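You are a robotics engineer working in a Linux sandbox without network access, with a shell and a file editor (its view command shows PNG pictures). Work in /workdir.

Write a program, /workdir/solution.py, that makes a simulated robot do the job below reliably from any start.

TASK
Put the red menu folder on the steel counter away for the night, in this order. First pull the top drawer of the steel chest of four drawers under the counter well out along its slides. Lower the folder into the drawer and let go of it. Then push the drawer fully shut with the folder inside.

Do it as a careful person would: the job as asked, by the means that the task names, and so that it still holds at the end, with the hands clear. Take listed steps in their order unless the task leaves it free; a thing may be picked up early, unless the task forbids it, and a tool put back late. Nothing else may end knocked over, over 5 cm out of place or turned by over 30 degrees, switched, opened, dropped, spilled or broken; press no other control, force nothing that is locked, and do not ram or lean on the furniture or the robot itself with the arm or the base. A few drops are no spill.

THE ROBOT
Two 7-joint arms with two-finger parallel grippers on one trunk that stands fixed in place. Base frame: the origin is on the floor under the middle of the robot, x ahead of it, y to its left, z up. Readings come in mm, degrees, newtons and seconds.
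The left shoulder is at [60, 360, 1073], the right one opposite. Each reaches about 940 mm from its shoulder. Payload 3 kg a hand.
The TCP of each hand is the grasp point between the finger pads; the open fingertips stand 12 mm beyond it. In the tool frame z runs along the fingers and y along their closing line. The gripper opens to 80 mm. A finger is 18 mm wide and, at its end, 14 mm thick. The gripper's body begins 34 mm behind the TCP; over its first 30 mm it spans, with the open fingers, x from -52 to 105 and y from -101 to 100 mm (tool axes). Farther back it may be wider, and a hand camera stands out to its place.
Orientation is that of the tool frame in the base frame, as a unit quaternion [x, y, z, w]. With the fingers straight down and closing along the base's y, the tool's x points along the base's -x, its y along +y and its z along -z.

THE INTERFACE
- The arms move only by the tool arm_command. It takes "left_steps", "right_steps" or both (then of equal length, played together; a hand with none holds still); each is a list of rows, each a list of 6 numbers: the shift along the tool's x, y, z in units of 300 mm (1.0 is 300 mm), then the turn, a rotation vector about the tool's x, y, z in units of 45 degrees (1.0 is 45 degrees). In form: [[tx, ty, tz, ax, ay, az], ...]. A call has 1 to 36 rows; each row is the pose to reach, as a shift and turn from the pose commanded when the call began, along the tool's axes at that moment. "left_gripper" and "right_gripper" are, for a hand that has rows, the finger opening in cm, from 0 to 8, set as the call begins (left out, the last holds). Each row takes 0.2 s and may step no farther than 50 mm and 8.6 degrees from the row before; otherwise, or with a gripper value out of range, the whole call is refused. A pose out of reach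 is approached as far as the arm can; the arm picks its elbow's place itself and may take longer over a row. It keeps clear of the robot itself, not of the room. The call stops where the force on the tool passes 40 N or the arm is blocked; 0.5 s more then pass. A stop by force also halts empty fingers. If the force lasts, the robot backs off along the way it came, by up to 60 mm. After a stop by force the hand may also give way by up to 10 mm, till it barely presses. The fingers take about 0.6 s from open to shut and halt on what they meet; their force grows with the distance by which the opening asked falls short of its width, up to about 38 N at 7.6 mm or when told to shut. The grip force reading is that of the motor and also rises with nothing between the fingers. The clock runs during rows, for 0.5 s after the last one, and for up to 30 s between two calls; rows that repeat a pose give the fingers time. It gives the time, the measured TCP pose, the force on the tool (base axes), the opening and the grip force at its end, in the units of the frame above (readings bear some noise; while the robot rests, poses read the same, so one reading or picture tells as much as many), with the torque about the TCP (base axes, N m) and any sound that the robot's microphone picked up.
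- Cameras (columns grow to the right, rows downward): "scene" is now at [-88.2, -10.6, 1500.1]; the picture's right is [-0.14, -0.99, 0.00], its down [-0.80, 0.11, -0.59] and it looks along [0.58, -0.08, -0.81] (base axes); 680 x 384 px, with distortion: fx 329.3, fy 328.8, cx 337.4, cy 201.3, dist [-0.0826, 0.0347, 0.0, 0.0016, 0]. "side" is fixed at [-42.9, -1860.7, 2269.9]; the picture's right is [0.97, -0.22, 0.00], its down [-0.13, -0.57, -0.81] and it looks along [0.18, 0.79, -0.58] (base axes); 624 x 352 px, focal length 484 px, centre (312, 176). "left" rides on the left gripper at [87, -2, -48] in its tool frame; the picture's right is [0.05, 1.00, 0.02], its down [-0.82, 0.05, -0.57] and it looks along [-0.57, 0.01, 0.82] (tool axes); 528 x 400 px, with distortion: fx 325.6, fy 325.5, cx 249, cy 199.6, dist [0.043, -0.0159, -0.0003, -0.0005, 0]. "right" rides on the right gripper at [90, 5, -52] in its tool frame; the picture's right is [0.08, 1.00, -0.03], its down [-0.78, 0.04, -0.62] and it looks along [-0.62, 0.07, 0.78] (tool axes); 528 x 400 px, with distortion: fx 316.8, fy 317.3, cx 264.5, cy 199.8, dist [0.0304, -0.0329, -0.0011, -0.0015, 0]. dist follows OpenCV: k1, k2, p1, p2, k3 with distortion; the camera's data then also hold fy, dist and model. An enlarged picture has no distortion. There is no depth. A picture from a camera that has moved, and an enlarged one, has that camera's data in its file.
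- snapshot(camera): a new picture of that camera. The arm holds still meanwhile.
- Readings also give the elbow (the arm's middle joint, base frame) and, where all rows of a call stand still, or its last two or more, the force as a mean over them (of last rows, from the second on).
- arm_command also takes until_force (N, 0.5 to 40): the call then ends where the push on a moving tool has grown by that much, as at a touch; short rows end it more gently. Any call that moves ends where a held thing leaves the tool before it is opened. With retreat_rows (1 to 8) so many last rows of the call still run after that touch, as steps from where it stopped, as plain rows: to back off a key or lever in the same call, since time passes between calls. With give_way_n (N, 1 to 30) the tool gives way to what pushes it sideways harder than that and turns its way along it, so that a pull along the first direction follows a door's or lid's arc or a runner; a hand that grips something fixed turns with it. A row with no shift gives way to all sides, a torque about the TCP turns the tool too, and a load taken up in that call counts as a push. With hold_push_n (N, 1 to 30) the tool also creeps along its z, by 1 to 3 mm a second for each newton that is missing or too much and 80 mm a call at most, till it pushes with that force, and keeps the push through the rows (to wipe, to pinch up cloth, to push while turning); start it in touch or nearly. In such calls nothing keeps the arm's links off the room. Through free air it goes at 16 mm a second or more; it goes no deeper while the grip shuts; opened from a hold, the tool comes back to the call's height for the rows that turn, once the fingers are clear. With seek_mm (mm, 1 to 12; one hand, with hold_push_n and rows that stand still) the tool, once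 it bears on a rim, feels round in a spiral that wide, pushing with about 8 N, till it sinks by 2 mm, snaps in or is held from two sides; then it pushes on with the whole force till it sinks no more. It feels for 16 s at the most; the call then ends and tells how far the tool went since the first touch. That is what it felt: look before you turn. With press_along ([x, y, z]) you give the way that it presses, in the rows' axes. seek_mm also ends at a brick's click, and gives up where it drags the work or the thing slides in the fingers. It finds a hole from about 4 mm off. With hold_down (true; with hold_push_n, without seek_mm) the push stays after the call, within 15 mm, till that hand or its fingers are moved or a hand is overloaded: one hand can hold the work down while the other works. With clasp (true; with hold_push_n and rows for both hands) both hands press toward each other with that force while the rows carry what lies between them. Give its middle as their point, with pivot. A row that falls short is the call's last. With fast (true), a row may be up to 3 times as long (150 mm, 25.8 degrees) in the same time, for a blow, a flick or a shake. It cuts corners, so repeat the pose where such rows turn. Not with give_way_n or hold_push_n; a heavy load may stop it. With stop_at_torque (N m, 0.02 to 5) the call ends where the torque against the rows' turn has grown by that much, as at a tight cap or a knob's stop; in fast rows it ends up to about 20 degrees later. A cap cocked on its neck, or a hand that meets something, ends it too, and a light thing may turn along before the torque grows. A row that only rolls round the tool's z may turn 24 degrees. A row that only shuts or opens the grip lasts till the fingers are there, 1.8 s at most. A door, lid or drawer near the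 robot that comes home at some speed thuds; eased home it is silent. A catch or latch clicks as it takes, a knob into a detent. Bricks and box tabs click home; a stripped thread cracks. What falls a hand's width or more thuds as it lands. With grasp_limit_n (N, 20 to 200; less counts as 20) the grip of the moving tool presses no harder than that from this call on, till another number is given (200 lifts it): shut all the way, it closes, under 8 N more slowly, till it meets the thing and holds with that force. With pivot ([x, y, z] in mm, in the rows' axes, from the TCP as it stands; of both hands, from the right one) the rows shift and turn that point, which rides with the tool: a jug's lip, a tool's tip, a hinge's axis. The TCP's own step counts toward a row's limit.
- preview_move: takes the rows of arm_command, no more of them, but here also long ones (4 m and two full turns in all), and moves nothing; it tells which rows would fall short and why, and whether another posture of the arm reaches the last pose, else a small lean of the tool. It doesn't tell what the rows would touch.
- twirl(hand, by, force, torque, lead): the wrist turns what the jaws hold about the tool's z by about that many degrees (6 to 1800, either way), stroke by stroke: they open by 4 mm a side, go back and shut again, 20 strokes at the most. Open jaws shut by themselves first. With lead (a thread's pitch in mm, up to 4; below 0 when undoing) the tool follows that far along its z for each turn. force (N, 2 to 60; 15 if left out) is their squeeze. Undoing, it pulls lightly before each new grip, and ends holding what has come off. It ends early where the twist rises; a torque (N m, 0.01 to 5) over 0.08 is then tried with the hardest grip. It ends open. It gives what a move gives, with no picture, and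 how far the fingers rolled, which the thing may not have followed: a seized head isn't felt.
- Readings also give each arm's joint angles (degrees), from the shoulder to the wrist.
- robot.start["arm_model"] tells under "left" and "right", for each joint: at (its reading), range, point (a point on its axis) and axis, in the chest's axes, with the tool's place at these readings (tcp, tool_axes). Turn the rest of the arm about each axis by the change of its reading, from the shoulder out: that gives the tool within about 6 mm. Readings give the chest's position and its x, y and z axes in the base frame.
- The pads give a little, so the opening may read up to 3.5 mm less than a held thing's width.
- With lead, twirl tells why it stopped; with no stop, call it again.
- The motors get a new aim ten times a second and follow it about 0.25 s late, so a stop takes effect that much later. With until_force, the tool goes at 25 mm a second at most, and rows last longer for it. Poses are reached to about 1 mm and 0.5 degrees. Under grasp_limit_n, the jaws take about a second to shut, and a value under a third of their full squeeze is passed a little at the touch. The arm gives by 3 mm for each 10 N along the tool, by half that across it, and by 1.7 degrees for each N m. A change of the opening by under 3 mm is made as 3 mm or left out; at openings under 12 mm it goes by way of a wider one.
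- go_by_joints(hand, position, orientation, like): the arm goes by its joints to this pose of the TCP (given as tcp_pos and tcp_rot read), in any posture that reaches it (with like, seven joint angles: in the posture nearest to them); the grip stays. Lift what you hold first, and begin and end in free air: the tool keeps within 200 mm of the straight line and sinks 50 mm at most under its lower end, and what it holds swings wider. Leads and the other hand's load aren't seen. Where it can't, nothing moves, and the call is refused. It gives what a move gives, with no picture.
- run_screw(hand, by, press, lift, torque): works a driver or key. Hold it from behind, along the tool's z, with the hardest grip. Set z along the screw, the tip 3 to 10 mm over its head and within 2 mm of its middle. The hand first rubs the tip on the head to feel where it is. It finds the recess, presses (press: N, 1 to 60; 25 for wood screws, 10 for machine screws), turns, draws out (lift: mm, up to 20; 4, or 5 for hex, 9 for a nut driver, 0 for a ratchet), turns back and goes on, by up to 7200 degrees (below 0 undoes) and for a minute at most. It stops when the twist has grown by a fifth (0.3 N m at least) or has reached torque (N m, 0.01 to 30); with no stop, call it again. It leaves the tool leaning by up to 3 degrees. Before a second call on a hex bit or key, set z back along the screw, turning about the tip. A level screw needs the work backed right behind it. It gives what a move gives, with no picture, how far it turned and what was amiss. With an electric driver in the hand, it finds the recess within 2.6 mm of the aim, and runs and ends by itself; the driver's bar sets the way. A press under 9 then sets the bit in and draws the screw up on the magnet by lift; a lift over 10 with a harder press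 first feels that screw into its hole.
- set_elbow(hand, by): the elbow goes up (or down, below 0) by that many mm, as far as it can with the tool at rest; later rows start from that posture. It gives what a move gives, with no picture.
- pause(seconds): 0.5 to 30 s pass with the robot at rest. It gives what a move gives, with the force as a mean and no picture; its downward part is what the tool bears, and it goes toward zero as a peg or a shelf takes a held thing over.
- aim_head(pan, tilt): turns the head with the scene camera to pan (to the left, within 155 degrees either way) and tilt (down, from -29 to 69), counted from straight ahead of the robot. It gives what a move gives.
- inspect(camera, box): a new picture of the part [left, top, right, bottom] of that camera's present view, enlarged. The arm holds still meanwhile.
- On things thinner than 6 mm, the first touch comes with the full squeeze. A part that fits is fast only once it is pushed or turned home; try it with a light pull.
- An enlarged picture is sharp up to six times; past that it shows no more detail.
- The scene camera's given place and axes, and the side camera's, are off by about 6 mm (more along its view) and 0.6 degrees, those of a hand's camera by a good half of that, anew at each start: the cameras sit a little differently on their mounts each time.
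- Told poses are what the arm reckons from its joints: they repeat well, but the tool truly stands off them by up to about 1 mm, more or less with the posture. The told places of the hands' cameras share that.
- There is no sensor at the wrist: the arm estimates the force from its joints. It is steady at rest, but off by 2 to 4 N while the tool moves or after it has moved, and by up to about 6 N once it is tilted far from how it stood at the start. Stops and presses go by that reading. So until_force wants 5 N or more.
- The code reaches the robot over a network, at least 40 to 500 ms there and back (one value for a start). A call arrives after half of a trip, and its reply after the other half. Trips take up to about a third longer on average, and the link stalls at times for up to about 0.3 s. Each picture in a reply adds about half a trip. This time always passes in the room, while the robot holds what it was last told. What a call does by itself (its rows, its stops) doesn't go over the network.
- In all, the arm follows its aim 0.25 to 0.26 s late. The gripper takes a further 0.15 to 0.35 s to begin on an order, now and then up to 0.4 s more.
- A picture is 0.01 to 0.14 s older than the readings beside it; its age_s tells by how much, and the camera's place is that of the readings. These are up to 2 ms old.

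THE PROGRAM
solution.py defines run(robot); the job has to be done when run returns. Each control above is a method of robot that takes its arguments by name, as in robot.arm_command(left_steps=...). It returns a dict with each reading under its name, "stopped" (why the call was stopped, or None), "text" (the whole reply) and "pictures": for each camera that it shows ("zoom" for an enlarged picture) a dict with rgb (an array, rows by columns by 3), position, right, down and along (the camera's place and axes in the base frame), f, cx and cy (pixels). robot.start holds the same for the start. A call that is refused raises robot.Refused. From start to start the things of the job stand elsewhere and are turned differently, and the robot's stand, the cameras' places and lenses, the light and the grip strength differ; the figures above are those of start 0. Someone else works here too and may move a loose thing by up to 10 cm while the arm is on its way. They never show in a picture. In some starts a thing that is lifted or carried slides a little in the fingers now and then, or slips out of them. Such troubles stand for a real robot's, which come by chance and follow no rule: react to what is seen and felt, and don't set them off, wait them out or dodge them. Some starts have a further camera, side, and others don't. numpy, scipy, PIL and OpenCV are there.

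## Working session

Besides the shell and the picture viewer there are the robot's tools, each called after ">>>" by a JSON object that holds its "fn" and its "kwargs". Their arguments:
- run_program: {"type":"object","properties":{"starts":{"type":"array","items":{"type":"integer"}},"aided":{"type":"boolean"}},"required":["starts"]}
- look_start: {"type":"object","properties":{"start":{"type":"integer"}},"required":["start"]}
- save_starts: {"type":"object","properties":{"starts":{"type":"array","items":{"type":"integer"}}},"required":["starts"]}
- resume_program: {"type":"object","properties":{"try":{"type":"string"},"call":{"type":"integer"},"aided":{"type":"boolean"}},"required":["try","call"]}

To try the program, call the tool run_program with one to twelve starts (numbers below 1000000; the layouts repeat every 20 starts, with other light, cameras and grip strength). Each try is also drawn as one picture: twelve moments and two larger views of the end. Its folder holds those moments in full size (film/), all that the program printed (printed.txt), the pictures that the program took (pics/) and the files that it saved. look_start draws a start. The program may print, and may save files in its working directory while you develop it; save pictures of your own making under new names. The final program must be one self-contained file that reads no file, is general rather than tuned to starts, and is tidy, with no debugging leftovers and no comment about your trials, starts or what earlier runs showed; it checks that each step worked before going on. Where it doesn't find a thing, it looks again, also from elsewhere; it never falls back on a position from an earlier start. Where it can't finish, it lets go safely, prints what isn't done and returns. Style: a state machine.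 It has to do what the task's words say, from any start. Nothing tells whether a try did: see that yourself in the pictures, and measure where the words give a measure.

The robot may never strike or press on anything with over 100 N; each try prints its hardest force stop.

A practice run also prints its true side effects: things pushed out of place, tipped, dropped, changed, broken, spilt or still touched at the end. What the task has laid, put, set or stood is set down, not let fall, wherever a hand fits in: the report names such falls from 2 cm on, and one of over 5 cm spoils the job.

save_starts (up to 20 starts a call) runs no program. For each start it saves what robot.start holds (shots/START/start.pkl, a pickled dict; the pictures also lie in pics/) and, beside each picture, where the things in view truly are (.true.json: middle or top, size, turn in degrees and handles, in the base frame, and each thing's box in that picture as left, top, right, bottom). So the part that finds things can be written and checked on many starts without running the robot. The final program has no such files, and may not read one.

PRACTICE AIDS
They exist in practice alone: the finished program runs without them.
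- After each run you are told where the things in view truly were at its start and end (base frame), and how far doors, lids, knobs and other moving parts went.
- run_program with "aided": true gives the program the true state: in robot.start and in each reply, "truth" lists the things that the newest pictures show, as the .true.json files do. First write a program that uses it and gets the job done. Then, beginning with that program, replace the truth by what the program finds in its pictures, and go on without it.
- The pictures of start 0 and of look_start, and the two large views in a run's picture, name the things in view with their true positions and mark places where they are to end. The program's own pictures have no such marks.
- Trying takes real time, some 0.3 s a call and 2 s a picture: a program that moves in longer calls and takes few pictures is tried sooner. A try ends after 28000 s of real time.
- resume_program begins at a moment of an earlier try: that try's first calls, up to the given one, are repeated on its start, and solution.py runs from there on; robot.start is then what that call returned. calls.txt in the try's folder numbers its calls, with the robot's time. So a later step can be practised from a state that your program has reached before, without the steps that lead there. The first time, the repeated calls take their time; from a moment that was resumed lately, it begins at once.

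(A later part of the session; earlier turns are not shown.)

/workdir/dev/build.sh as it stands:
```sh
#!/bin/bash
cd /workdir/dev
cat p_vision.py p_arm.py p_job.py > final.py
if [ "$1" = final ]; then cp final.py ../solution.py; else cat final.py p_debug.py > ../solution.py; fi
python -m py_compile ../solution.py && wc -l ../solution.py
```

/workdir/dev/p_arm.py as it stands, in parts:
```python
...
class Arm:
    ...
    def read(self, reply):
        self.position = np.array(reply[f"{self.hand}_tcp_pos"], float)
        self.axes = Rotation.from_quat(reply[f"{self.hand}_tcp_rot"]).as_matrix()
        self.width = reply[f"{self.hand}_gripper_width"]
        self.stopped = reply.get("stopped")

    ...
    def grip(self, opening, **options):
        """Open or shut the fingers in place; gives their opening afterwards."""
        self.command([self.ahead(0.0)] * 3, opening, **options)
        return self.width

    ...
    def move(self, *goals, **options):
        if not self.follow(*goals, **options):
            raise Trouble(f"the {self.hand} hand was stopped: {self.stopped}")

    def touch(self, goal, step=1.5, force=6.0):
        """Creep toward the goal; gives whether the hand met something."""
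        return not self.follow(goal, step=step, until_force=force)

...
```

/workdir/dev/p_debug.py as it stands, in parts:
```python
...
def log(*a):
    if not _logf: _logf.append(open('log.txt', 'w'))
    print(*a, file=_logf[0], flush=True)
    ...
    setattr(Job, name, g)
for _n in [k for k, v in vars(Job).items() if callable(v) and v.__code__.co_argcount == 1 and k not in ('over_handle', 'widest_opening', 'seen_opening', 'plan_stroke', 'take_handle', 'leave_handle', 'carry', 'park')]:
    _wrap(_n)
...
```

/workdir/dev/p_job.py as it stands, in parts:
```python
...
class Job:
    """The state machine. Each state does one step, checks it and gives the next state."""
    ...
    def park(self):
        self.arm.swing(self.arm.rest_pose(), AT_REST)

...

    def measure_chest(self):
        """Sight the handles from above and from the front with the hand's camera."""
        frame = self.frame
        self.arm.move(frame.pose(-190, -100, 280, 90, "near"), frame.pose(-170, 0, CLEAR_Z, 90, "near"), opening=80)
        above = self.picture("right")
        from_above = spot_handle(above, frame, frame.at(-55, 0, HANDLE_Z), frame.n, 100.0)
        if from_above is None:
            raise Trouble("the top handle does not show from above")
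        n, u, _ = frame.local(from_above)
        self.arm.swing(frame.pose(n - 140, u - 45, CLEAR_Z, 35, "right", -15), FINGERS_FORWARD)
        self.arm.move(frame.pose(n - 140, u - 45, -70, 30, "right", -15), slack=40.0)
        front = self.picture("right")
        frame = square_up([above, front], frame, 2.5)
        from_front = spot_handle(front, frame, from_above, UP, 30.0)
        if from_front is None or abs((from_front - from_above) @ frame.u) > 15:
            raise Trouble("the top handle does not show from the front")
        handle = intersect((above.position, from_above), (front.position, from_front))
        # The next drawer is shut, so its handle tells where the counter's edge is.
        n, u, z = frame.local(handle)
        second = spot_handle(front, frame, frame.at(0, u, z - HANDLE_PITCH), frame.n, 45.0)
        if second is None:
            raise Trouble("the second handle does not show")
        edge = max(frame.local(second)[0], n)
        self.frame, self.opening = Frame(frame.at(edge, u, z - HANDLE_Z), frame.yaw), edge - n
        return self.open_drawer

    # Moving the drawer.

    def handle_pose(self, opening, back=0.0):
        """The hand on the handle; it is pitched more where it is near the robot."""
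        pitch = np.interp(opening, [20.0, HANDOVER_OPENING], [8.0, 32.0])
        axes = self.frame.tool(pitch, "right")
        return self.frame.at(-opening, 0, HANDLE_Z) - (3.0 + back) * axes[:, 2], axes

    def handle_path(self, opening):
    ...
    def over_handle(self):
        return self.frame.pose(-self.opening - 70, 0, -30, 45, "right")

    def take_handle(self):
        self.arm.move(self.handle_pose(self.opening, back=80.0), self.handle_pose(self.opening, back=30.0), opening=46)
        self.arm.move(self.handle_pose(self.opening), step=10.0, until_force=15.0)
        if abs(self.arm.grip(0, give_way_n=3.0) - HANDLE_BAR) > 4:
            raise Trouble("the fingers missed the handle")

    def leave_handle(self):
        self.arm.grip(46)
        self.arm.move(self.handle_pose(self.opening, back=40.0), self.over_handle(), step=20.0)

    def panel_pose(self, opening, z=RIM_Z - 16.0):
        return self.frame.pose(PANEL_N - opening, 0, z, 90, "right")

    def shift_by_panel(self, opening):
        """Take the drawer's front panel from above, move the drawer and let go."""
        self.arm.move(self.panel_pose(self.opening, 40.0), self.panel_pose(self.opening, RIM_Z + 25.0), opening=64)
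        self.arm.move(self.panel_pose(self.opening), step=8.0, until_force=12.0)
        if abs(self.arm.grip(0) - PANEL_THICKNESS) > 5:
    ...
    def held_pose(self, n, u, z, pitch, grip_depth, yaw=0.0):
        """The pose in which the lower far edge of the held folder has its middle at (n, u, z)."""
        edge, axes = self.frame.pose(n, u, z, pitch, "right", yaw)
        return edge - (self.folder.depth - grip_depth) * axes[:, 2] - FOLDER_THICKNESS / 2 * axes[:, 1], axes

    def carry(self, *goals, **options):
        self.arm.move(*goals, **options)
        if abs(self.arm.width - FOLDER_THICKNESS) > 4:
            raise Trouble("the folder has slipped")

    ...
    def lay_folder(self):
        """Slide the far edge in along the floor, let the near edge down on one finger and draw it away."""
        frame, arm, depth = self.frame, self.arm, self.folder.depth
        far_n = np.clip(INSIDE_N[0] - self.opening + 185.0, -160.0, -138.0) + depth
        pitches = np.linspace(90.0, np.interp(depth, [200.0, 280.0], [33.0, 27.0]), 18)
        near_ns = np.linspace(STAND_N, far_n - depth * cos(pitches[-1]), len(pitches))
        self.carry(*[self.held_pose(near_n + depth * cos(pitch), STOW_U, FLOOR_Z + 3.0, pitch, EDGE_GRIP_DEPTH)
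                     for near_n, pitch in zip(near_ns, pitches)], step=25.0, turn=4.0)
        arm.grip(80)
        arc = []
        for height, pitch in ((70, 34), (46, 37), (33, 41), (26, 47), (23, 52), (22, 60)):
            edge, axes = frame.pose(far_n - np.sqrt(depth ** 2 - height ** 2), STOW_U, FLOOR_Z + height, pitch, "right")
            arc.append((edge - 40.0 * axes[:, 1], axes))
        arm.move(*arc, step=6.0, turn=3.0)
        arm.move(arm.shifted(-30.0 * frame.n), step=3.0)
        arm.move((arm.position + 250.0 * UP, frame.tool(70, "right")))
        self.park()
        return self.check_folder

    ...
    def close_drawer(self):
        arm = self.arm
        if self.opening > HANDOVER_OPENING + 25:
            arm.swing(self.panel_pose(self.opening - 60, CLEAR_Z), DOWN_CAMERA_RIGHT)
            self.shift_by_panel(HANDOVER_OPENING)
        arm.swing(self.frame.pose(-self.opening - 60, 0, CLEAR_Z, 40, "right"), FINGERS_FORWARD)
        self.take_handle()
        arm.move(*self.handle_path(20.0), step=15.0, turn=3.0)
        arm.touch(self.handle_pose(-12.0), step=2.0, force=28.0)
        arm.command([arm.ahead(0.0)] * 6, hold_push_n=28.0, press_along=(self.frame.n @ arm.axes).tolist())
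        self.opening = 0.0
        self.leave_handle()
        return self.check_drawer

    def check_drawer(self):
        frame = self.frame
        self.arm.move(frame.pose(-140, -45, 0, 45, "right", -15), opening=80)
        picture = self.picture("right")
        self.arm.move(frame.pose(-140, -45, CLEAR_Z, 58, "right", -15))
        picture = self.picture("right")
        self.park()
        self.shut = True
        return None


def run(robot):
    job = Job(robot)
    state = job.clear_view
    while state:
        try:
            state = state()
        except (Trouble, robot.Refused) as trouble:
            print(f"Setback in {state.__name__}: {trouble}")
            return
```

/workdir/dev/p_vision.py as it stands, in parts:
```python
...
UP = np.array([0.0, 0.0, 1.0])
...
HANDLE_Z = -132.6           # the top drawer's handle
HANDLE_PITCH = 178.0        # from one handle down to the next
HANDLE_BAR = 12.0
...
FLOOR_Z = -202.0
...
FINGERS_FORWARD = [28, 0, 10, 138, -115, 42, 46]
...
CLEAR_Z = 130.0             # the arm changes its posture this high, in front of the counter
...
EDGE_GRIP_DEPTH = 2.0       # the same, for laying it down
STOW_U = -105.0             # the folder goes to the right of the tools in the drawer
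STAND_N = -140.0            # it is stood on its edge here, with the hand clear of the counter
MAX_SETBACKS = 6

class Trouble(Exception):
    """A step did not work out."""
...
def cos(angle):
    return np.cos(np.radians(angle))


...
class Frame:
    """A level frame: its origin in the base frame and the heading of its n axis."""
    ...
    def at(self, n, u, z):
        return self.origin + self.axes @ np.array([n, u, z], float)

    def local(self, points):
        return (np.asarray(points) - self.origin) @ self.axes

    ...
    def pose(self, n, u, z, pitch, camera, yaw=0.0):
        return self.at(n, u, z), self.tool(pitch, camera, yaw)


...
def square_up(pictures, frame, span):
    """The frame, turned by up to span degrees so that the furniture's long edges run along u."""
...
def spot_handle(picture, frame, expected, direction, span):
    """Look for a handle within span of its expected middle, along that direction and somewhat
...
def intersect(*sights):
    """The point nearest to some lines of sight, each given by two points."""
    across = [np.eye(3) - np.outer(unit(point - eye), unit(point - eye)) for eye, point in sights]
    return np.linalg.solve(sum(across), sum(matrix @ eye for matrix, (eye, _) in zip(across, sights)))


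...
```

```bash
cd /workdir && L(){ echo "=== $1"; sed -n "/STATE $2/,\$p" runs/$1/log.txt | cut -c1-250; }; L 023_start0 take_folder; L 023_start2 take_folder; L 023_start23 take_folder; L 023_start10 take_folder
```

```text
=== 023_start0
STATE take_folder
   38 t74 R  4 [ -98.3 -102.   270. ] pitch 70 F [ 0.5  0.5 -0.6] w 79.9 q [  14   -6   21  122  -11   47 -143]    | in tool [ 89.  -3. 307.] tilt 0 foot 0 D397.8
   39 go_by_joints   folder [ 90.6 -98.7  11.4] yaw 0 tilt 0 size [299.0, 200.0, 20.0] drawer 397.8
   40 t82 R  6 [ -86.1 -101.3   10.6] pitch -0 F [-0.8  1.6 -1. ] w 60.1 q [  34   30   11  136 -141   83   77] {'right_gripper': 6.0}   | in tool [ -2.   0. 177.] tilt 0 foot 0 D397.8
   41 t84 R  8 [ -27.3 -102.8    9.5] pitch 0 F [-3.2  1.8 -1.5] w 60.1 q [  32   34    8  127 -145   76   75] {'until_force': 8.0}   | in tool [ -4.  -2. 118.] tilt 0 foot 0 D397.8
   42 t86 R  3 [ -27.1 -102.7   10.8] pitch 0 F [-3.5  1.3  2.8] w 20.5 q [  32   34    8  127 -145   76   75] {'right_gripper': 0.0}   | in tool [ -4.  -1. 118.] tilt 0 foot 0 D397.8
STATE lower_folder
   43 t88 R  4 [ -27.5 -102.2   34.7] pitch 0 F [-0.5  3.3 -5.7] w 20.5 q [  31   30    8  128 -145   74   74]    | in tool [ -4.  -1. 118.] tilt 0 foot 22 D397.8
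   44 t94 R 27 [-127.3 -101.2   91. ] pitch 90 F [ 0.   1.3 -1.6] w 20.5 q [ 44  10  -9 126   2  45 -60]    | in tool [ -4.   0. 118.] tilt 90 foot -177 D397.8
   45 t99 R 31 [-127.7 -101.4   65.8] pitch 90 F [ 0.6  0.3 -1.6] w 20.5 q [ 44  12  -8 127   2  41 -61] {'until_force': 6.0} row 21 (right hand): the force on the tool changed by as much as was asked  | in tool [ -4.   1. 117.] tilt 90 foot -202 D39
STATE regrip_folder
   46 t100 R  3 [-127.6 -101.4   65.9] pitch 90 F [0.5 0.4 0.4] w 27.4 q [ 44  12  -8 127   2  42 -61] {'right_gripper': 2.7}   | in tool [ -4.  -1. 119.] tilt 91 foot -202 D397.8
   47 t102 R 30 [-127.5 -101.3   63.4] pitch 90 F [-0.2  0.8  0.6] w 27.4 q [ 44  12  -8 127   3  41 -61] {'until_force': 6.0} row 5 (right hand): the force on the tool changed by as much as was asked;  | in tool [ -4.   1. 116.] tilt 90 foot -202 D3
   48 t104 R  4 [-127.9 -101.4   95. ] pitch 90 F [ 0.6  0.8 -1.7] w 27.4 q [ 44   9  -8 126   2  45 -60]    | in tool [ -4.   0. 148.] tilt 90 foot -202 D397.8
   49 t105 R  3 [-128.1 -101.5   95. ] pitch 90 F [-0.1  0.3 -0.8] w 20.5 q [ 44   9  -8 126   2  46 -61] {'right_gripper': 0.0}   | in tool [ -4.  -0. 148.] tilt 90 foot -202 D397.8
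  => folder [  89.6 -102. ] yaw -0.1 size 299.6 196.9
STATE lay_folder
   50 t110 R 18 [-115.6 -101.1  -54.5] pitch 28 F [-0.5  2.  -2.6] w 20.5 q [  64   31  -22  131 -133   40   82]    | in tool [ -4.   1. 147.] tilt 28 foot -202 D397.8
   51 t112 R  3 [-116.5 -101.2  -54.3] pitch 27 F [-1.3  0.5 -1.7] w 79.9 q [  66   31  -23  131 -133   40   84] {'right_gripper': 8.0}   | in tool [ -4.  17. 148.] tilt 22 foot -202 D397.8
   52 t117 R 24 [-118.6 -101.9 -160.3] pitch 60 F [-1.4  1.7 -0.5] w 79.5 q [  56   49  -24  110 -124    1   73]    | in tool [ -5. -92.  89.] tilt 0 foot -202 D397.8
   53 t120 R 10 [-148.6 -101.8 -160.5] pitch 60 F [-0.7  1.8 -0.5] w 79.5 q [  56   46  -21  115 -126    5   75]    | in tool [  -5. -117.  105.] tilt 0 foot -202 D397.8
   54 t123 R  8 [-148.4 -102.5   88.7] pitch 70 F [-0.9  1.6  0.4] w 79.5 q [ 29   3   7 140 -29  22 -33]    | in tool [ -5. -49. 316.] tilt 0 foot -202 D397.8
   55 go_by_joints   folder [   5.5  -96.9 -191.6] yaw 0 tilt 0 size [299.0, 200.0, 20.0] drawer 397.8
STATE check_folder
   56 snapshot {'camera': 'scene'}  folder [   5.5  -96.9 -191.6] yaw 0 tilt 0 size [299.0, 200.0, 20.0] drawer 397.8
STATE close_drawer
   57 go_by_joints   folder [   5.5  -96.9 -191.6] yaw 0 tilt 0 size [299.0, 200.0, 20.0] drawer 397.8 opener [-153.  212.] -90
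   58 t130 R  6 [-353.9    2.6  -26.9] pitch 90 F [0.  1.7 1.6] w 63.7 q [ 45  13  16 145  -8  23 -27] {'right_gripper': 6.4}   D397.8
   59 t133 R  6 [-352.1    3.5  -68.2] pitch 90 F [-0.2  1.3 -0.3] w 63.7 q [ 48  20  12 144 -14  17 -23] {'until_force': 12.0}   D397.8
   60 t135 R  3 [-352.2    3.4  -68.2] pitch 90 F [-0.4  1.  -0.1] w 23.1 q [ 48  20  12 144 -14  17 -23] {'right_gripper': 0.0}   D397.6
   61 t138 R 14 [-153.6    3.8  -68.1] pitch 90 F [-0.4  1.9  0.4] w 23.1 q [ 34  34  11 117 -12  30 -41]    D198.9
   62 t140 R  3 [-153.7    3.9  -68.1] pitch 90 F [-0.1  2.1 -1.1] w 64.4 q [ 34  34  11 117 -12  30 -41] {'right_gripper': 6.4}   D198.9
   63 t142 R  6 [-181.8    3.   129.7] pitch 90 F [ 0.4 -0.2 -1.2] w 64.4 q [ 30   9  18 120  -4  51 -45]    D198.9
   64 go_by_joints   folder [ 205.2  -95.8 -191.6] yaw 0 tilt 0 size [299.0, 200.0, 20.0] drawer 198.9
   65 t147 R  9 [-227.3    3.7 -115.8] pitch 32 F [-2.   1.9  0.4] w 46.5 q [  60   37    1  128 -115   51   74] {'right_gripper': 4.6}   D198.9
   66 t149 R  3 [-202.6    3.1 -130.5] pitch 32 F [-1.7  1.7 -0.1] w 46.5 q [  58   41    0  124 -117   50   74] {'until_force': 15.0}   D198.9
   67 t151 R  3 [-201.8    3.7 -130. ] pitch 32 F [-1.7  4.   2.5] w 11.6 q [  58   41    0  124 -118   50   74] {'give_way_n': 3.0, 'right_gripper': 0.0}   D198.8
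   68 t154 R 15 [ -22.2    3.7 -131.8] pitch 8 F [-1.8  6.2  2.1] w 11.9 q [  55   59   -8  100 -128   62   77]    D20.9
   69 t158 R 17 [  -1.4    3.8 -131.8] pitch 8 F [-6.7  2.   3. ] w 11.6 q [  54   61   -8   96 -129   61   76] {'until_force': 28.0} row 17 (right hand): the force on the tool changed by as much as was asked  D-0.0
   70 t160 R  6 [  -1.4    3.8 -131.8] pitch 8 F [-26.4  -2.8  10.3] w 11.6 q [  53   61   -8   96 -129   61   76] {'hold_push_n': 28.0}   D-0.0
   71 t163 R  3 [  -1.3    3.8 -131.8] pitch 8 F [-2.   1.4 -1.8] w 45.5 q [  53   61   -8   96 -129   61   76] {'right_gripper': 4.6}   D-0.0
   72 t166 R 10 [-59.4   2.3 -33. ] pitch 45 F [ 0.5  1.4 -1.3] w 45.5 q [  44   36   -4  110 -100   23   39]    D-0.0
STATE check_drawer
   73 t167 R  3 [-137.3  -43.3   -0.5] pitch 45 F [-0.9  2.3 -0.9] w 79.9 q [ 48  22  -2 128 -88  35  44] {'right_gripper': 8.0}   D-0.0
   74 snapshot {'camera': 'right'}  folder [ 403.8  -95.7 -191.6] yaw 0 tilt 0 size [299.0, 200.0, 20.0] drawer -0.0
   75 t168 R  4 [-138.9  -40.5  130.3] pitch 58 F [-1.   1.6 -0.2] w 79.9 q [ 41   5   4 130 -48  36   3]    D-0.0
   76 snapshot {'camera': 'right'}  folder [ 403.8  -95.7 -191.6] yaw 0 tilt 0 size [299.0, 200.0, 20.0] drawer -0.0
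   77 go_by_joints   folder [ 403.8  -95.7 -191.6] yaw 0 tilt 0 size [299.0, 200.0, 20.0] drawer -0.0
=== 023_start2
STATE take_folder
   38 t73 R  4 [ -99.4 -143.5  269.8] pitch 70 F [ 1.5 -1.4 -0.1] w 79.9 q [  11  -15    8  132   -6   44 -159]    | in tool [ 84.   3. 307.] tilt 0 foot -1 D398.1
   39 go_by_joints   folder [  84.8 -145.9   10.4] yaw -0 tilt 0 size [289.0, 206.0, 21.0] drawer 398.1
   40 t81 R  7 [ -85.4 -143.8    9.6] pitch -0 F [-1.  -0.1  2.6] w 59.9 q [  29   24   -2  146 -154   82   87] {'right_gripper': 6.0}   | in tool [  2.  -1. 170.] tilt 0 foot -1 D398.1
   41 t84 R  8 [ -28.7 -144.8    9.8] pitch 0 F [-2.1  2.5  0.2] w 59.9 q [  26   28   -4  137 -157   76   86] {'until_force': 8.0}   | in tool [  1.  -1. 114.] tilt 0 foot -1 D398.1
   42 t86 R  3 [ -28.7 -144.8    9.9] pitch 0 F [-3.3  2.3  1.6] w 20.4 q [  26   28   -4  137 -157   76   86] {'right_gripper': 0.0}   | in tool [  1.  -1. 113.] tilt 0 foot -1 D398.1
STATE lower_folder
   43 t87 R  4 [ -28.1 -145.4   35. ] pitch 0 F [-1.7  2.  -4.1] w 20.4 q [  26   24   -4  138 -157   73   84]    | in tool [  0.   0. 113.] tilt 0 foot 23 D398.1
   44 t93 R 27 [-128.7 -107.4   84.6] pitch 89 F [-1.6 -0.7 -1.8] w 20.4 q [ 47   4 -24 134   2  42 -70]    | in tool [ -0.   0. 113.] tilt 89 foot -173 D398.1
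   45 t99 R 30 [-128.3 -108.7   54.6] pitch 90 F [-0.7  0.6 -1. ] w 20.4 q [ 46   8 -24 134   6  39 -72] {'until_force': 6.0} row 23 (right hand): the force on the tool changed by as much as was asked  | in tool [  1.  -0. 112.] tilt 90 foot -203 D39
STATE regrip_folder
   46 t100 R  3 [-128.7 -108.6   54.5] pitch 90 F [-2.6 -0.7  0.3] w 27.4 q [ 46   8 -23 134   6  39 -73] {'right_gripper': 2.7}   | in tool [  1.   0. 113.] tilt 90 foot -203 D398.0
   47 t102 R 30 [-128.2 -108.5   52.3] pitch 90 F [-0.8 -0.1  1.3] w 27.4 q [ 46   9 -23 134   6  38 -73] {'until_force': 6.0} row 5 (right hand): the force on the tool changed by as much as was asked;  | in tool [  1.   1. 111.] tilt 90 foot -203 D3
   48 t103 R  5 [-129.  -108.5   84.2] pitch 90 F [-2.2 -0.7 -1.4] w 27.4 q [ 46   5 -23 133   3  43 -71]    | in tool [  1.  -0. 143.] tilt 90 foot -203 D398.0
   49 t105 R  3 [-129.1 -108.5   84.1] pitch 90 F [-1.8 -0.7 -1.2] w 20.4 q [ 46   5 -23 133   3  43 -71] {'right_gripper': 0.0}   | in tool [  1.  -0. 143.] tilt 90 foot -203 D398.0
  => folder [  86.5 -144.6] yaw -0.2 size 288.8 202.6
STATE lay_folder
   50 t109 R 18 [-116.1 -108.5  -14.1] pitch 39 F [-1.3  0.2 -0.5] w 20.4 q [  49   19  -25  136 -145   24   79]  row 17 (right hand): the force on the tool passed its limit at 76 N (the r  | in tool [  2.  -1. 145.] tilt 39 foot -203 D297.4
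=== 023_start23
STATE take_folder
   39 t82 R  4 [ -94.  -146.9  270.6] pitch 70 F [ 0.1  1.3 -0.6] w 79.9 q [  44   -9  -20  125  -12   44 -157]    | in tool [ 41.  -3. 291.] tilt 0 foot 0 D394.9
   40 go_by_joints   folder [  43.2 -142.6   10.4] yaw 0 tilt 0 size [284.0, 203.0, 21.0] drawer 394.9
   41 t90 R  7 [ -81.5 -146.9    9.6] pitch -0 F [-0.9 -1.2  2.5] w 60.1 q [  44   29  -14  140 -156   77   91] {'right_gripper': 6.0}   | in tool [ -1.  -0. 125.] tilt 0 foot 0 D394.9
   42 t93 R  8 [ -22.9 -146.1   10.3] pitch 0 F [-0.6  1.   2.3] w 60.1 q [  41   33  -15  130 -158   70   91] {'until_force': 8.0}   | in tool [-3. -0. 67.] tilt 0 foot 0 D394.9
   43 t94 R  3 [ -23.  -146.2   10.8] pitch 0 F [-1.5  0.4  4.5] w 21.1 q [  41   33  -15  130 -158   70   91] {'right_gripper': 0.0}   | in tool [-3.  0. 67.] tilt 0 foot 0 D394.9
STATE lower_folder
   44 t96 R  4 [ -23.3 -146.4   35.2] pitch 0 F [-1.  -1.1 -1.5] w 21.1 q [  41   29  -15  131 -158   68   90]    | in tool [-3.  0. 68.] tilt 1 foot 22 D394.9
   45 t102 R 25 [-123.  -105.2   -2.5] pitch 90 F [ 1.1 -0.2 -2.3] w 21.1 q [ 35  20  -8 128   5  32 -74]    | in tool [-3. -0. 67.] tilt 90 foot -172 D394.9
   46 t107 R 31 [-123.2 -106.7  -33.6] pitch 90 F [-0.1  0.9 -1.7] w 21.1 q [ 34  24  -7 127   6  29 -74] {'until_force': 6.0} row 24 (right hand): the force on the tool changed by as much as was asked  | in tool [-2.  0. 68.] tilt 90 foot -203 D394.
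STATE regrip_folder
   47 t109 R  3 [-123.1 -106.5  -33.5] pitch 90 F [-0.1  0.9  0.7] w 27.1 q [ 34  24  -7 127   6  29 -74] {'right_gripper': 2.7}   | in tool [-3.  0. 68.] tilt 90 foot -203 D394.5
   48 t110 R 31 [-122.7 -106.4  -33.9] pitch 90 F [-0.7  0.3  0.2] w 27.1 q [ 34  24  -7 127   6  29 -74] {'until_force': 6.0} row 4 (right hand): the force on the tool changed by as much as was asked;  | in tool [-3. -0. 68.] tilt 90 foot -203 D394.
   49 t112 R  5 [-123.5 -105.9   -2.2] pitch 90 F [ 1.2 -0.3  0.3] w 27.1 q [ 34  20  -7 128   5  33 -73]    | in tool [-3. -1. 99.] tilt 90 foot -203 D394.3
   50 t114 R  3 [-123.6 -105.9   -2.2] pitch 90 F [ 1.  -0.   0.3] w 21.1 q [ 34  20  -7 127   5  33 -73] {'right_gripper': 0.0}   | in tool [-3. -0. 99.] tilt 90 foot -203 D394.3
  => folder [  47.2 -144.3] yaw 0.8 size 202.5 277.8
STATE lay_folder
   51 t119 R 18 [-111.8 -106.2  -81.8] pitch 33 F [0.5 0.9 1.1] w 21.1 q [  24   31    5  130 -150   41   76]    | in tool [ -3.   0. 102.] tilt 33 foot -203 D327.6
   52 t121 R  3 [-111.8 -106.5  -82. ] pitch 33 F [ 0.6  0.5 -0.9] w 79.9 q [  24   31    5  130 -150   42   76] {'right_gripper': 8.0}   | in tool [ -3.  16. 102.] tilt 25 foot -203 D327.6
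   53 t123 R 19 [-115.6 -105.6 -101.9] pitch 34 F [-1.1  1.9  0.6] w 79.9 q [  24   34    5  129 -150   42   77]  row 6 (right hand): the arm was blocked (hand on something outside); the c  | in tool [-2.  3. 98.] tilt 19 foot -203 D328.6
=== 023_start10
STATE take_folder
   38 t84 R  4 [ -98.2 -159.4  270.7] pitch 70 F [-0.4  0.3 -3.8] w 79.9 q [ -24  -17   60  120   -5   64 -101]    | in tool [ 86.   6. 306.] tilt 0 foot 0 D399.2
   39 go_by_joints   folder [  86.1 -164.6   11.4] yaw -2 tilt 0 size [282.0, 208.0, 22.0] drawer 399.2
   40 t91 R  6 [ -83.6 -162.5   10.5] pitch -0 F [-3.2  1.6 -5.7] w 59.8 q [ 36  40  22 119 -90 106  68] {'right_gripper': 6.0}   | in tool [ -1.   0. 170.] tilt 0 foot 0 D399.2
   41 t94 R  8 [ -25.1 -161.6   11. ] pitch 0 F [-3.6  2.  -5. ] w 59.8 q [ 32  38  19 120 -94 101  67] {'until_force': 8.0}   | in tool [  0.  -1. 111.] tilt 0 foot 0 D399.2
   42 t96 R  3 [ -24.8 -161.8   11.3] pitch -0 F [-3.8  2.3 -2.2] w 21.6 q [ 32  38  19 120 -94 101  67] {'right_gripper': 0.0}   | in tool [  0.  -0. 111.] tilt 0 foot 0 D399.2
STATE lower_folder
   43 t98 R  4 [ -24.4 -162.1   35.4] pitch 1 F [-2.7  0.7 -9.1] w 21.6 q [ 30  35  21 122 -94 101  65]    | in tool [ -0.  -0. 111.] tilt 1 foot 22 D399.2
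   44 t104 R 27 [-128.4 -106.5   81.8] pitch 89 F [ 0.9  1.6 -1.5] w 21.6 q [  8  15  32 121 -12  46  -1]    | in tool [ -0.  -1. 110.] tilt 89 foot -170 D399.2
   45 t110 R 30 [-127.7 -107.    49.3] pitch 90 F [ 0.3  1.2 -2. ] w 21.6 q [  9  19  31 122 -14  42   0] {'until_force': 6.0} row 26 (right hand): the force on the tool changed by as much as was asked  | in tool [ -0.   0. 110.] tilt 90 foot -203 D3
STATE regrip_folder
   46 t112 R  3 [-127.6 -106.9   49.2] pitch 90 F [0.5 1.  0. ] w 26.6 q [  9  19  31 122 -14  43   0] {'right_gripper': 2.7}   | in tool [ -2.   0. 111.] tilt 90 foot -203 D399.2
   47 t114 R 30 [-127.1 -107.    45.5] pitch 90 F [-0.1  2.2  0.3] w 26.6 q [  9  19  30 122 -14  42   0] {'until_force': 6.0} row 6 (right hand): the force on the tool changed by as much as was asked;  | in tool [ -1.   0. 107.] tilt 90 foot -203 D3
   48 t116 R  5 [-127.  -107.    77.6] pitch 90 F [1.4 2.5 0.3] w 26.6 q [  8  16  32 121 -11  46  -2]    | in tool [ -2.   1. 139.] tilt 90 foot -203 D399.2
   49 t118 R  3 [-127.1 -107.1   77.6] pitch 90 F [1.  2.4 2. ] w 21.6 q [  8  16  32 121 -11  46  -2] {'right_gripper': 0.0}   | in tool [ -2.  -1. 139.] tilt 90 foot -203 D399.2
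  => folder [  88.1 -164.7] yaw -1.8 size 281.4 206.8
STATE lay_folder
   50 t122 R 18 [-118.6 -107.   -62.6] pitch 27 F [-2.4  0.8 -7.7] w 21.6 q [ 42  40  12 112 -79  74  61]    | in tool [ -2.  -0. 139.] tilt 27 foot -203 D399.2
   51 t124 R  3 [-118.7 -107.5  -63.1] pitch 27 F [-1.6  0.2 -6.3] w 79.6 q [ 42  41  12 112 -79  75  61] {'right_gripper': 8.0}   | in tool [ -2.  17. 139.] tilt 22 foot -203 D399.2
   52 t130 R 23 [-121.5 -106.9 -159.7] pitch 60 F [-2.3 -1.1 -2.9] w 79.6 q [ 26  47  17 111 -72  44  52]    | in tool [ -3. -84.  85.] tilt 0 foot -203 D399.3
   53 t133 R 11 [-151.3 -106.8 -159.4] pitch 60 F [ 0.6 -0.  -3.5] w 79.6 q [ 27  47  20 111 -72  46  54]    | in tool [  -2. -110.  100.] tilt 0 foot -203 D399.3
   54 t135 R  8 [-150.5 -105.8   90.1] pitch 70 F [-0.3 -0.8 -2.8] w 79.6 q [ 12  15  35 121 -36  53  22]    | in tool [ -3. -41. 314.] tilt 0 foot -203 D399.3
   55 go_by_joints   folder [  -6.2 -103.8 -191.6] yaw 1 tilt 0 size [282.0, 208.0, 22.0] drawer 399.3
STATE check_folder
   56 snapshot {'camera': 'scene'}  folder [  -6.2 -103.8 -191.6] yaw 1 tilt 0 size [282.0, 208.0, 22.0] drawer 399.3
STATE close_drawer
   57 go_by_joints   folder [  -6.2 -103.8 -191.6] yaw 1 tilt 0 size [282.0, 208.0, 22.0] drawer 399.3 opener [-194.  221.] -82
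   58 t143 R  6 [-353.8   -3.   -25.5] pitch 90 F [ 0.4  0.3 -1.1] w 63.7 q [63 40 -4 96  3 44  9] {'right_gripper': 6.4}   D399.3
   59 t146 R  6 [-353.5   -3.3  -68.1] pitch 90 F [0.4 0.9 0.7] w 63.7 q [62 44 -3 95  3 40  9] {'until_force': 12.0}   D399.3
   60 t148 R  3 [-353.3   -3.5  -68.2] pitch 90 F [0.5 0.8 0.7] w 23.0 q [62 44 -3 95  4 40  9] {'right_gripper': 0.0}   D399.2
   61 t151 R 14 [-151.8   -3.5  -68.4] pitch 90 F [ 1.3 -4.1  0.2] w 23.0 q [47 43 -5 98  5 40 -9]    D197.6
   62 t154 R  3 [-151.6   -3.5  -68.4] pitch 90 F [0.6 1.  0.2] w 64.1 q [47 43 -5 98  5 40 -9] {'right_gripper': 6.4}   D197.5
   63 t156 R  6 [-184.    -1.   130.9] pitch 90 F [0.9 1.1 0.4] w 64.1 q [49 25 -4 95  2 60 -5]    D197.5
   64 go_by_joints   folder [ 196.3 -103.2 -191.6] yaw 1 tilt 0 size [282.0, 208.0, 22.0] drawer 197.5
   65 t161 R  9 [-228.1   -3.5 -115.3] pitch 32 F [-2.4 -0.3 -4.4] w 46.1 q [ 48  63  20  78 -74  83  52] {'right_gripper': 4.6}   D197.5
   66 t163 R  4 [-199.9   -1.9 -131.6] pitch 32 F [-1.1 -0.4 -4.9] w 46.1 q [ 47  64  18  78 -76  81  52] {'until_force': 15.0}   D197.5
   67 t165 R  3 [-199.9   -1.7 -130.4] pitch 32 F [-0.2 -1.  -2.2] w 11.9 q [ 47  64  18  78 -76  81  52] {'give_way_n': 3.0, 'right_gripper': 0.0}   D197.9
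   68 t169 R 15 [ -21.1   -1.6 -132.4] pitch 8 F [-2.3  2.  -5. ] w 11.9 q [ 46  71   2  74 -88  84  54]    D20.5
   69 t173 R 16 [  -0.6   -1.6 -132.3] pitch 8 F [-18.7  -7.4  -0.5] w 11.9 q [ 45  71   1  73 -88  82  54] {'until_force': 28.0}   D-0.0
   70 t175 R  6 [  -0.6   -1.6 -132.3] pitch 8 F [-27.7  -9.3   1.1] w 11.9 q [ 45  71   1  73 -88  82  54] {'hold_push_n': 28.0}   D-0.0
   71 t177 R  3 [  -0.6   -1.6 -132.3] pitch 8 F [-2.1  0.5 -5.6] w 45.7 q [ 45  71   1  73 -88  82  54] {'right_gripper': 4.6}   D-0.0
   72 t180 R 10 [-53.   -0.9 -30.2] pitch 45 F [-1.8 -1.  -4.8] w 45.7 q [ 30  45  16  93 -69  62  39]    D-0.0
```

```bash
cd /workdir && for s in 0 1 2 4 10 23; do echo == $s; sed -n '/STATE measure_chest/,+12p' runs/023_start$s/log.txt | grep -v snapshot | grep -v joints | cut -c1-220 | tail -n 8; done
```

```text
== 0
    8 t17 R  6 [-167.6  -39.1  -69.6] pitch 30 F [-1.2  1.8 -0.7] w 79.9 q [  31   35   24  128 -109   65   64]    
  => frame err [ 1.4  3.9 -6.7] yaw err 0.17 opening 22.868940558197735
STATE open_drawer
   10 t20 R  7 [ -54.3    3.5 -134.9] pitch 9 F [-1.   2.2 -1.9] w 45.9 q [  39   58   12  106 -137   75   71] {'right_gripper': 4.6}   D26.9
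   11 t22 R  4 [ -23.9    4.5 -137.9] pitch 8 F [-2.7  1.7 -1.6] w 45.9 q [  37   60   11  101 -139   72   70] {'until_force': 15.0}   D26.9
   12 t23 R  3 [ -22.4    3.8 -132.4] pitch 8 F [-1.3  2.5  1.4] w 11.6 q [  37   59   11  101 -138   72   70] {'give_way_n': 3.0, 'right_gripper': 0.0}   D26.3
   13 t25 R  6 [ -39.2    4.1 -132.7] pitch 10 F [0.4 2.6 2.6] w 11.6 q [  37   57   12  104 -138   72   70]    D42.7
   14 t29 R 15 [-204.2    3.5 -132.7] pitch 32 F [-1.   7.3 -6. ] w 11.9 q [  36   43   21  126 -123   61   68]    D205.8
== 1
    5 t15 R 21 [-170.1    1.1  120.7] pitch 90 F [-0.8 -2.  -0.6] w 79.9 q [33 34 15 82 -9 65 46] {'right_gripper': 8.0}   
    8 t21 R  6 [-134.   -38.   -77.8] pitch 30 F [-1.8 -2.3  0.7] w 79.9 q [ 43  50   7  95 -99  51  47]    
  => frame err [ 10.5   4.7 -11.1] yaw err 0.19 opening 0.0
STATE open_drawer
   10 t24 R  7 [ -23.1    3.9 -139.6] pitch 8 F [-2.3 -2.   0.2] w 45.9 q [  46   78   -2   60 -125   51   58] {'right_gripper': 4.6}   D0.0
   11 t26 R  4 [   7.8    5.5 -143.9] pitch 8 F [-2.2 -2.5 -0.8] w 45.9 q [  42   86   -1   45 -123   46   51] {'until_force': 15.0}   D0.0
   12 t28 R  3 [  12.7    5.5 -137.4] pitch 8 F [-0.9 -3.3  5.3] w 0.0 q [  42   86   -1   44 -123   46   50] {'give_way_n': 3.0, 'right_gripper': 0.0}   D0.2
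  => frame err [ 10.5   4.7 -11.1] yaw err 0.19 opening 0.0
== 2
    8 t17 R  6 [-139.9  -48.5  -73.6] pitch 30 F [-0.3  1.6  1.8] w 79.9 q [  46   29   -6  134 -116   48   73]    
  => frame err [ 1.3 -3.3  0. ] yaw err 0.00 opening 0.6982946741270207
STATE open_drawer
   10 t19 R  7 [ -32.2   -3.6 -127.5] pitch 8 F [-2.5  1.8  1.1] w 45.9 q [  47   53   -9  113 -138   66   86] {'right_gripper': 4.6}   D0.0
   11 t21 R  4 [  -1.7   -3.3 -133.1] pitch 8 F [-2.6  1.2  1.7] w 45.9 q [  45   56  -10  107 -139   63   85] {'until_force': 15.0}   D0.0
   12 t23 R  3 [  -1.8   -3.2 -132.7] pitch 8 F [ 0.1 -0.1  1.1] w 11.8 q [  45   56  -10  107 -139   63   85] {'give_way_n': 3.0, 'right_gripper': 0.0}   D-0.0
   13 t25 R  6 [ -11.9   -3.4 -132.6] pitch 8 F [13.6  2.2  0.6] w 11.8 q [  46   55  -10  109 -139   65   85]    D10.0
   14 t28 R 15 [-207.9   -3.4 -130.6] pitch 32 F [ 0.7 -2.5  0.2] w 11.8 q [  50   35   -2  136 -129   52   82]    D204.6
== 4
    5 t14 R 16 [-169.6    8.8  139.5] pitch 90 F [ 0.   1.9 -0.9] w 79.9 q [ 12   7  28 123  -4  51  40] {'right_gripper': 8.0}   
    8 t19 R  6 [-230.6  -46.3  -60.7] pitch 30 F [-0.2  1.1 -0.4] w 79.9 q [  55   26   -2  141 -107   54   76]    
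  => frame err [ 0.3 -5.7  5.9] yaw err 0.26 opening 86.12026886785836
STATE open_drawer
   10 t22 R  6 [-118.    -5.8 -118.1] pitch 17 F [-0.4  2.  -0.5] w 45.9 q [  53   46   -7  122 -132   61   84] {'right_gripper': 4.6}   D77.2
   11 t24 R  4 [ -89.4   -6.3 -125.4] pitch 17 F [-0.8  1.2 -0.9] w 45.9 q [  51   49   -7  118 -134   59   84] {'until_force': 15.0}   D77.2
   12 t26 R  3 [ -88.9   -6.5 -125.4] pitch 17 F [-0.8  0.7 -0.4] w 0.0 q [  51   49   -7  118 -134   60   84] {'give_way_n': 3.0, 'right_gripper': 0.0}   D71.8
  => frame err [ 0.3 -5.7  5.9] yaw err 0.26 opening 86.12026886785836
== 10
    8 t21 R  6 [-134.5  -44.7  -74.4] pitch 30 F [-2.  -0.7 -4.6] w 79.9 q [ 38  57  22  85 -71  90  57]    
  => frame err [ 1.3 -1.3  0.5] yaw err 0.39 opening 0.0
STATE open_drawer
   10 t24 R  7 [ -30.9   -2.7 -127.9] pitch 8 F [-2.8  0.  -6. ] w 46.1 q [ 44  71   7  74 -91  88  54] {'right_gripper': 4.6}   D0.0
   11 t26 R  3 [  -1.8   -1.2 -131.3] pitch 8 F [-2.8  0.  -6.2] w 46.1 q [ 41  72   7  73 -94  86  54] {'until_force': 15.0}   D0.0
   12 t28 R  3 [  -2.    -0.9 -132.1] pitch 8 F [-3.   0.5 -6.1] w 11.9 q [ 41  72   7  73 -94  86  54] {'give_way_n': 3.0, 'right_gripper': 0.0}   D0.1
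   13 t30 R  5 [ -10.5   -1.  -132. ] pitch 8 F [ 6.9  6.8 -7. ] w 11.9 q [ 42  72   8  73 -93  87  54]    D8.6
   14 t34 R 15 [-207.2   -1.6 -130.8] pitch 32 F [-2.  11.4 -7.3] w 11.9 q [ 44  65  23  78 -80  84  53]    D205.7
== 23
    8 t18 R  6 [-177.9  -40.4  -69.8] pitch 30 F [-0.1  0.2  2.5] w 79.9 q [  50   29   -4  134 -114   49   73]    
  => frame err [ 5.6 -0.7 -5. ] yaw err 0.22 opening 34.94228250809451
STATE open_drawer
   10 t20 R  7 [ -61.3   -1.7 -131.1] pitch 10 F [1.3 1.  2.6] w 45.9 q [  52   53   -9  112 -138   64   86] {'right_gripper': 4.6}   D31.9
   11 t22 R  3 [ -32.9   -1.  -137.6] pitch 10 F [-0.5  0.6  3.6] w 45.9 q [  50   56  -10  106 -140   61   85] {'until_force': 15.0}   D31.9
   12 t24 R  3 [ -31.6   -1.  -132.5] pitch 10 F [-0.1  1.6  6. ] w 11.9 q [  50   56  -10  107 -140   61   85] {'give_way_n': 3.0, 'right_gripper': 0.0}   D31.6
   13 t26 R  6 [ -47.3   -0.9 -132.4] pitch 12 F [-0.3 -0.1  7.2] w 11.9 q [  50   54   -9  109 -139   60   84]    D47.2
   14 t29 R 10 [-198.    -0.8 -131.3] pitch 32 F [0.9 2.4 7.1] w 11.9 q [  53   38   -4  130 -132   48   82]    D196.9
```

```bash
cd /workdir/dev && python - <<'E'
s=open('p_job.py').read()
def swap(a,b,new):
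    global s
    i=s.index(a); j=s.index(b,i) if b else len(s)
    s=s[:i]+new+s[j:]
swap("    def measure_chest(self):","    # Moving the drawer.",'''    def look_down_on_handle(self):
        """Gives the hand camera's picture and the top handle's middle as it shows there."""
        frame = self.frame
        self.arm.move(frame.pose(-80, -120, CLEAR_Z, 55, "right"), opening=80, slack=30.0)
        picture = self.picture("right")
        handle = spot_handle(picture, frame, frame.at(-55, 0, HANDLE_Z), frame.n, 100.0)
        if handle is None:
            raise Trouble("the top handle does not show from above")
        return picture, handle

    def measure_chest(self):
        """Sight the handles from above and from the front with the hand's camera."""
        frame = self.frame
        self.arm.swing(frame.pose(-150, -120, CLEAR_Z + 70, 55, "right"), FINGERS_FORWARD)
        above, from_above = self.look_down_on_handle()
        n, u, _ = frame.local(from_above)
        self.arm.move(frame.pose(n - 125, u - 45, 60, 35, "right", -15),
                      frame.pose(n - 115, u - 45, -105, 24, "right", -15), slack=40.0)
        front = self.picture("right")
        frame = square_up([above, front], frame, 2.5)
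        from_front = spot_handle(front, frame, from_above, UP, 30.0)
        if from_front is None or abs((from_front - from_above) @ frame.u) > 25:
            raise Trouble("the top handle does not show from the front")
        handle = intersect((above.position, from_above), (front.position, from_front))
        # The next drawer is shut, so its handle tells where the counter's edge is.
        n, u, z = frame.local(handle)
        second = spot_handle(front, frame, frame.at(0, u, z - HANDLE_PITCH), frame.n, 45.0)
        if second is None:
            raise Trouble("the second handle does not show")
        edge = max(frame.local(second)[0], n)
        self.frame, self.opening = Frame(frame.at(edge, u, z - HANDLE_Z), frame.yaw), edge - n
        return self.open_drawer

''')
swap("    def take_handle(self):","    def panel_pose(",'''    def take_handle(self):
        """Grip the bar, feeling a little farther and nearer if it is not between the pads."""
        arm, expected = self.arm, self.opening
        arm.move(self.handle_pose(expected, back=80.0), self.handle_pose(expected, back=35.0), opening=46)
        for offset in (0.0, -12.0, 12.0):
            self.opening = expected + offset
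            arm.move(self.handle_pose(self.opening), step=10.0, until_force=15.0)
            if abs(arm.grip(0, give_way_n=3.0) - HANDLE_BAR) < 3:
                return
            arm.grip(46)
        raise Trouble("the fingers missed the handle")

    def leave_handle(self):
        self.arm.grip(46)
        self.arm.move(self.handle_pose(self.opening, back=50.0), self.over_handle(), step=20.0, slack=30.0)

''')
s=s.replace('self.frame.pose(-self.opening - 70, 0, -30, 45, "right")','self.frame.pose(-self.opening - 90, 0, -30, 40, "right")')
swap("        self.carry(*[self.held_pose(near_n + depth","        arm.grip(80)\n        arc",'''        # The far edge stays off the floor on its way in, or it would take the drawer along.
        swing = [self.held_pose(near_n + depth * cos(pitch), STOW_U, FLOOR_Z + 20.0, pitch, EDGE_GRIP_DEPTH)
                 for near_n, pitch in zip(near_ns, pitches)]
        self.carry(*swing[:11], step=25.0, turn=4.0)
        self.carry(*swing[11:], self.held_pose(far_n, STOW_U, FLOOR_Z, pitches[-1], EDGE_GRIP_DEPTH),
                   step=25.0, turn=4.0, until_force=15.0)
''')
swap("    def check_drawer(self):","def run(robot):",'''    def check_drawer(self):
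        _, handle = self.look_down_on_handle()
        if self.frame.local(handle)[0] < -SHUT_TOLERANCE:
            raise Trouble("the drawer has not stayed shut")
        self.shut = True
        self.arm.move(self.frame.pose(-150, -120, CLEAR_Z + 70, 55, "right"), slack=30.0)
        self.park()
        return None


''')
s=s.replace("arm.touch(self.handle_pose(-12.0), step=2.0, force=28.0)","arm.touch(self.handle_pose(-25.0), step=2.0, force=25.0)")
open('p_job.py','w').write(s)
v=open('p_vision.py').read()
v=v.replace("MAX_SETBACKS = 6","SHUT_TOLERANCE = 12.0       # how well the shut drawer's place is known\nMAX_SETBACKS = 6")
open('p_vision.py','w').write(v)
d=open('p_debug.py').read()
d=d.replace("'carry', 'park')","'carry', 'park', 'look_down_on_handle')")
d=d.replace("def run(robot):\n    _run","""_ld = Job.look_down_on_handle
def _ld2(self):
    p, h = _ld(self); log('  => from above: own frame', self.frame.local(h), 'true frame', self.robot.true and self.robot.true.local(h)); return p, h
Job.look_down_on_handle = _ld2
def run(robot):\n    _run""")
open('p_debug.py','w').write(d)
E
./build.sh
```

```text
825 ../solution.py
```

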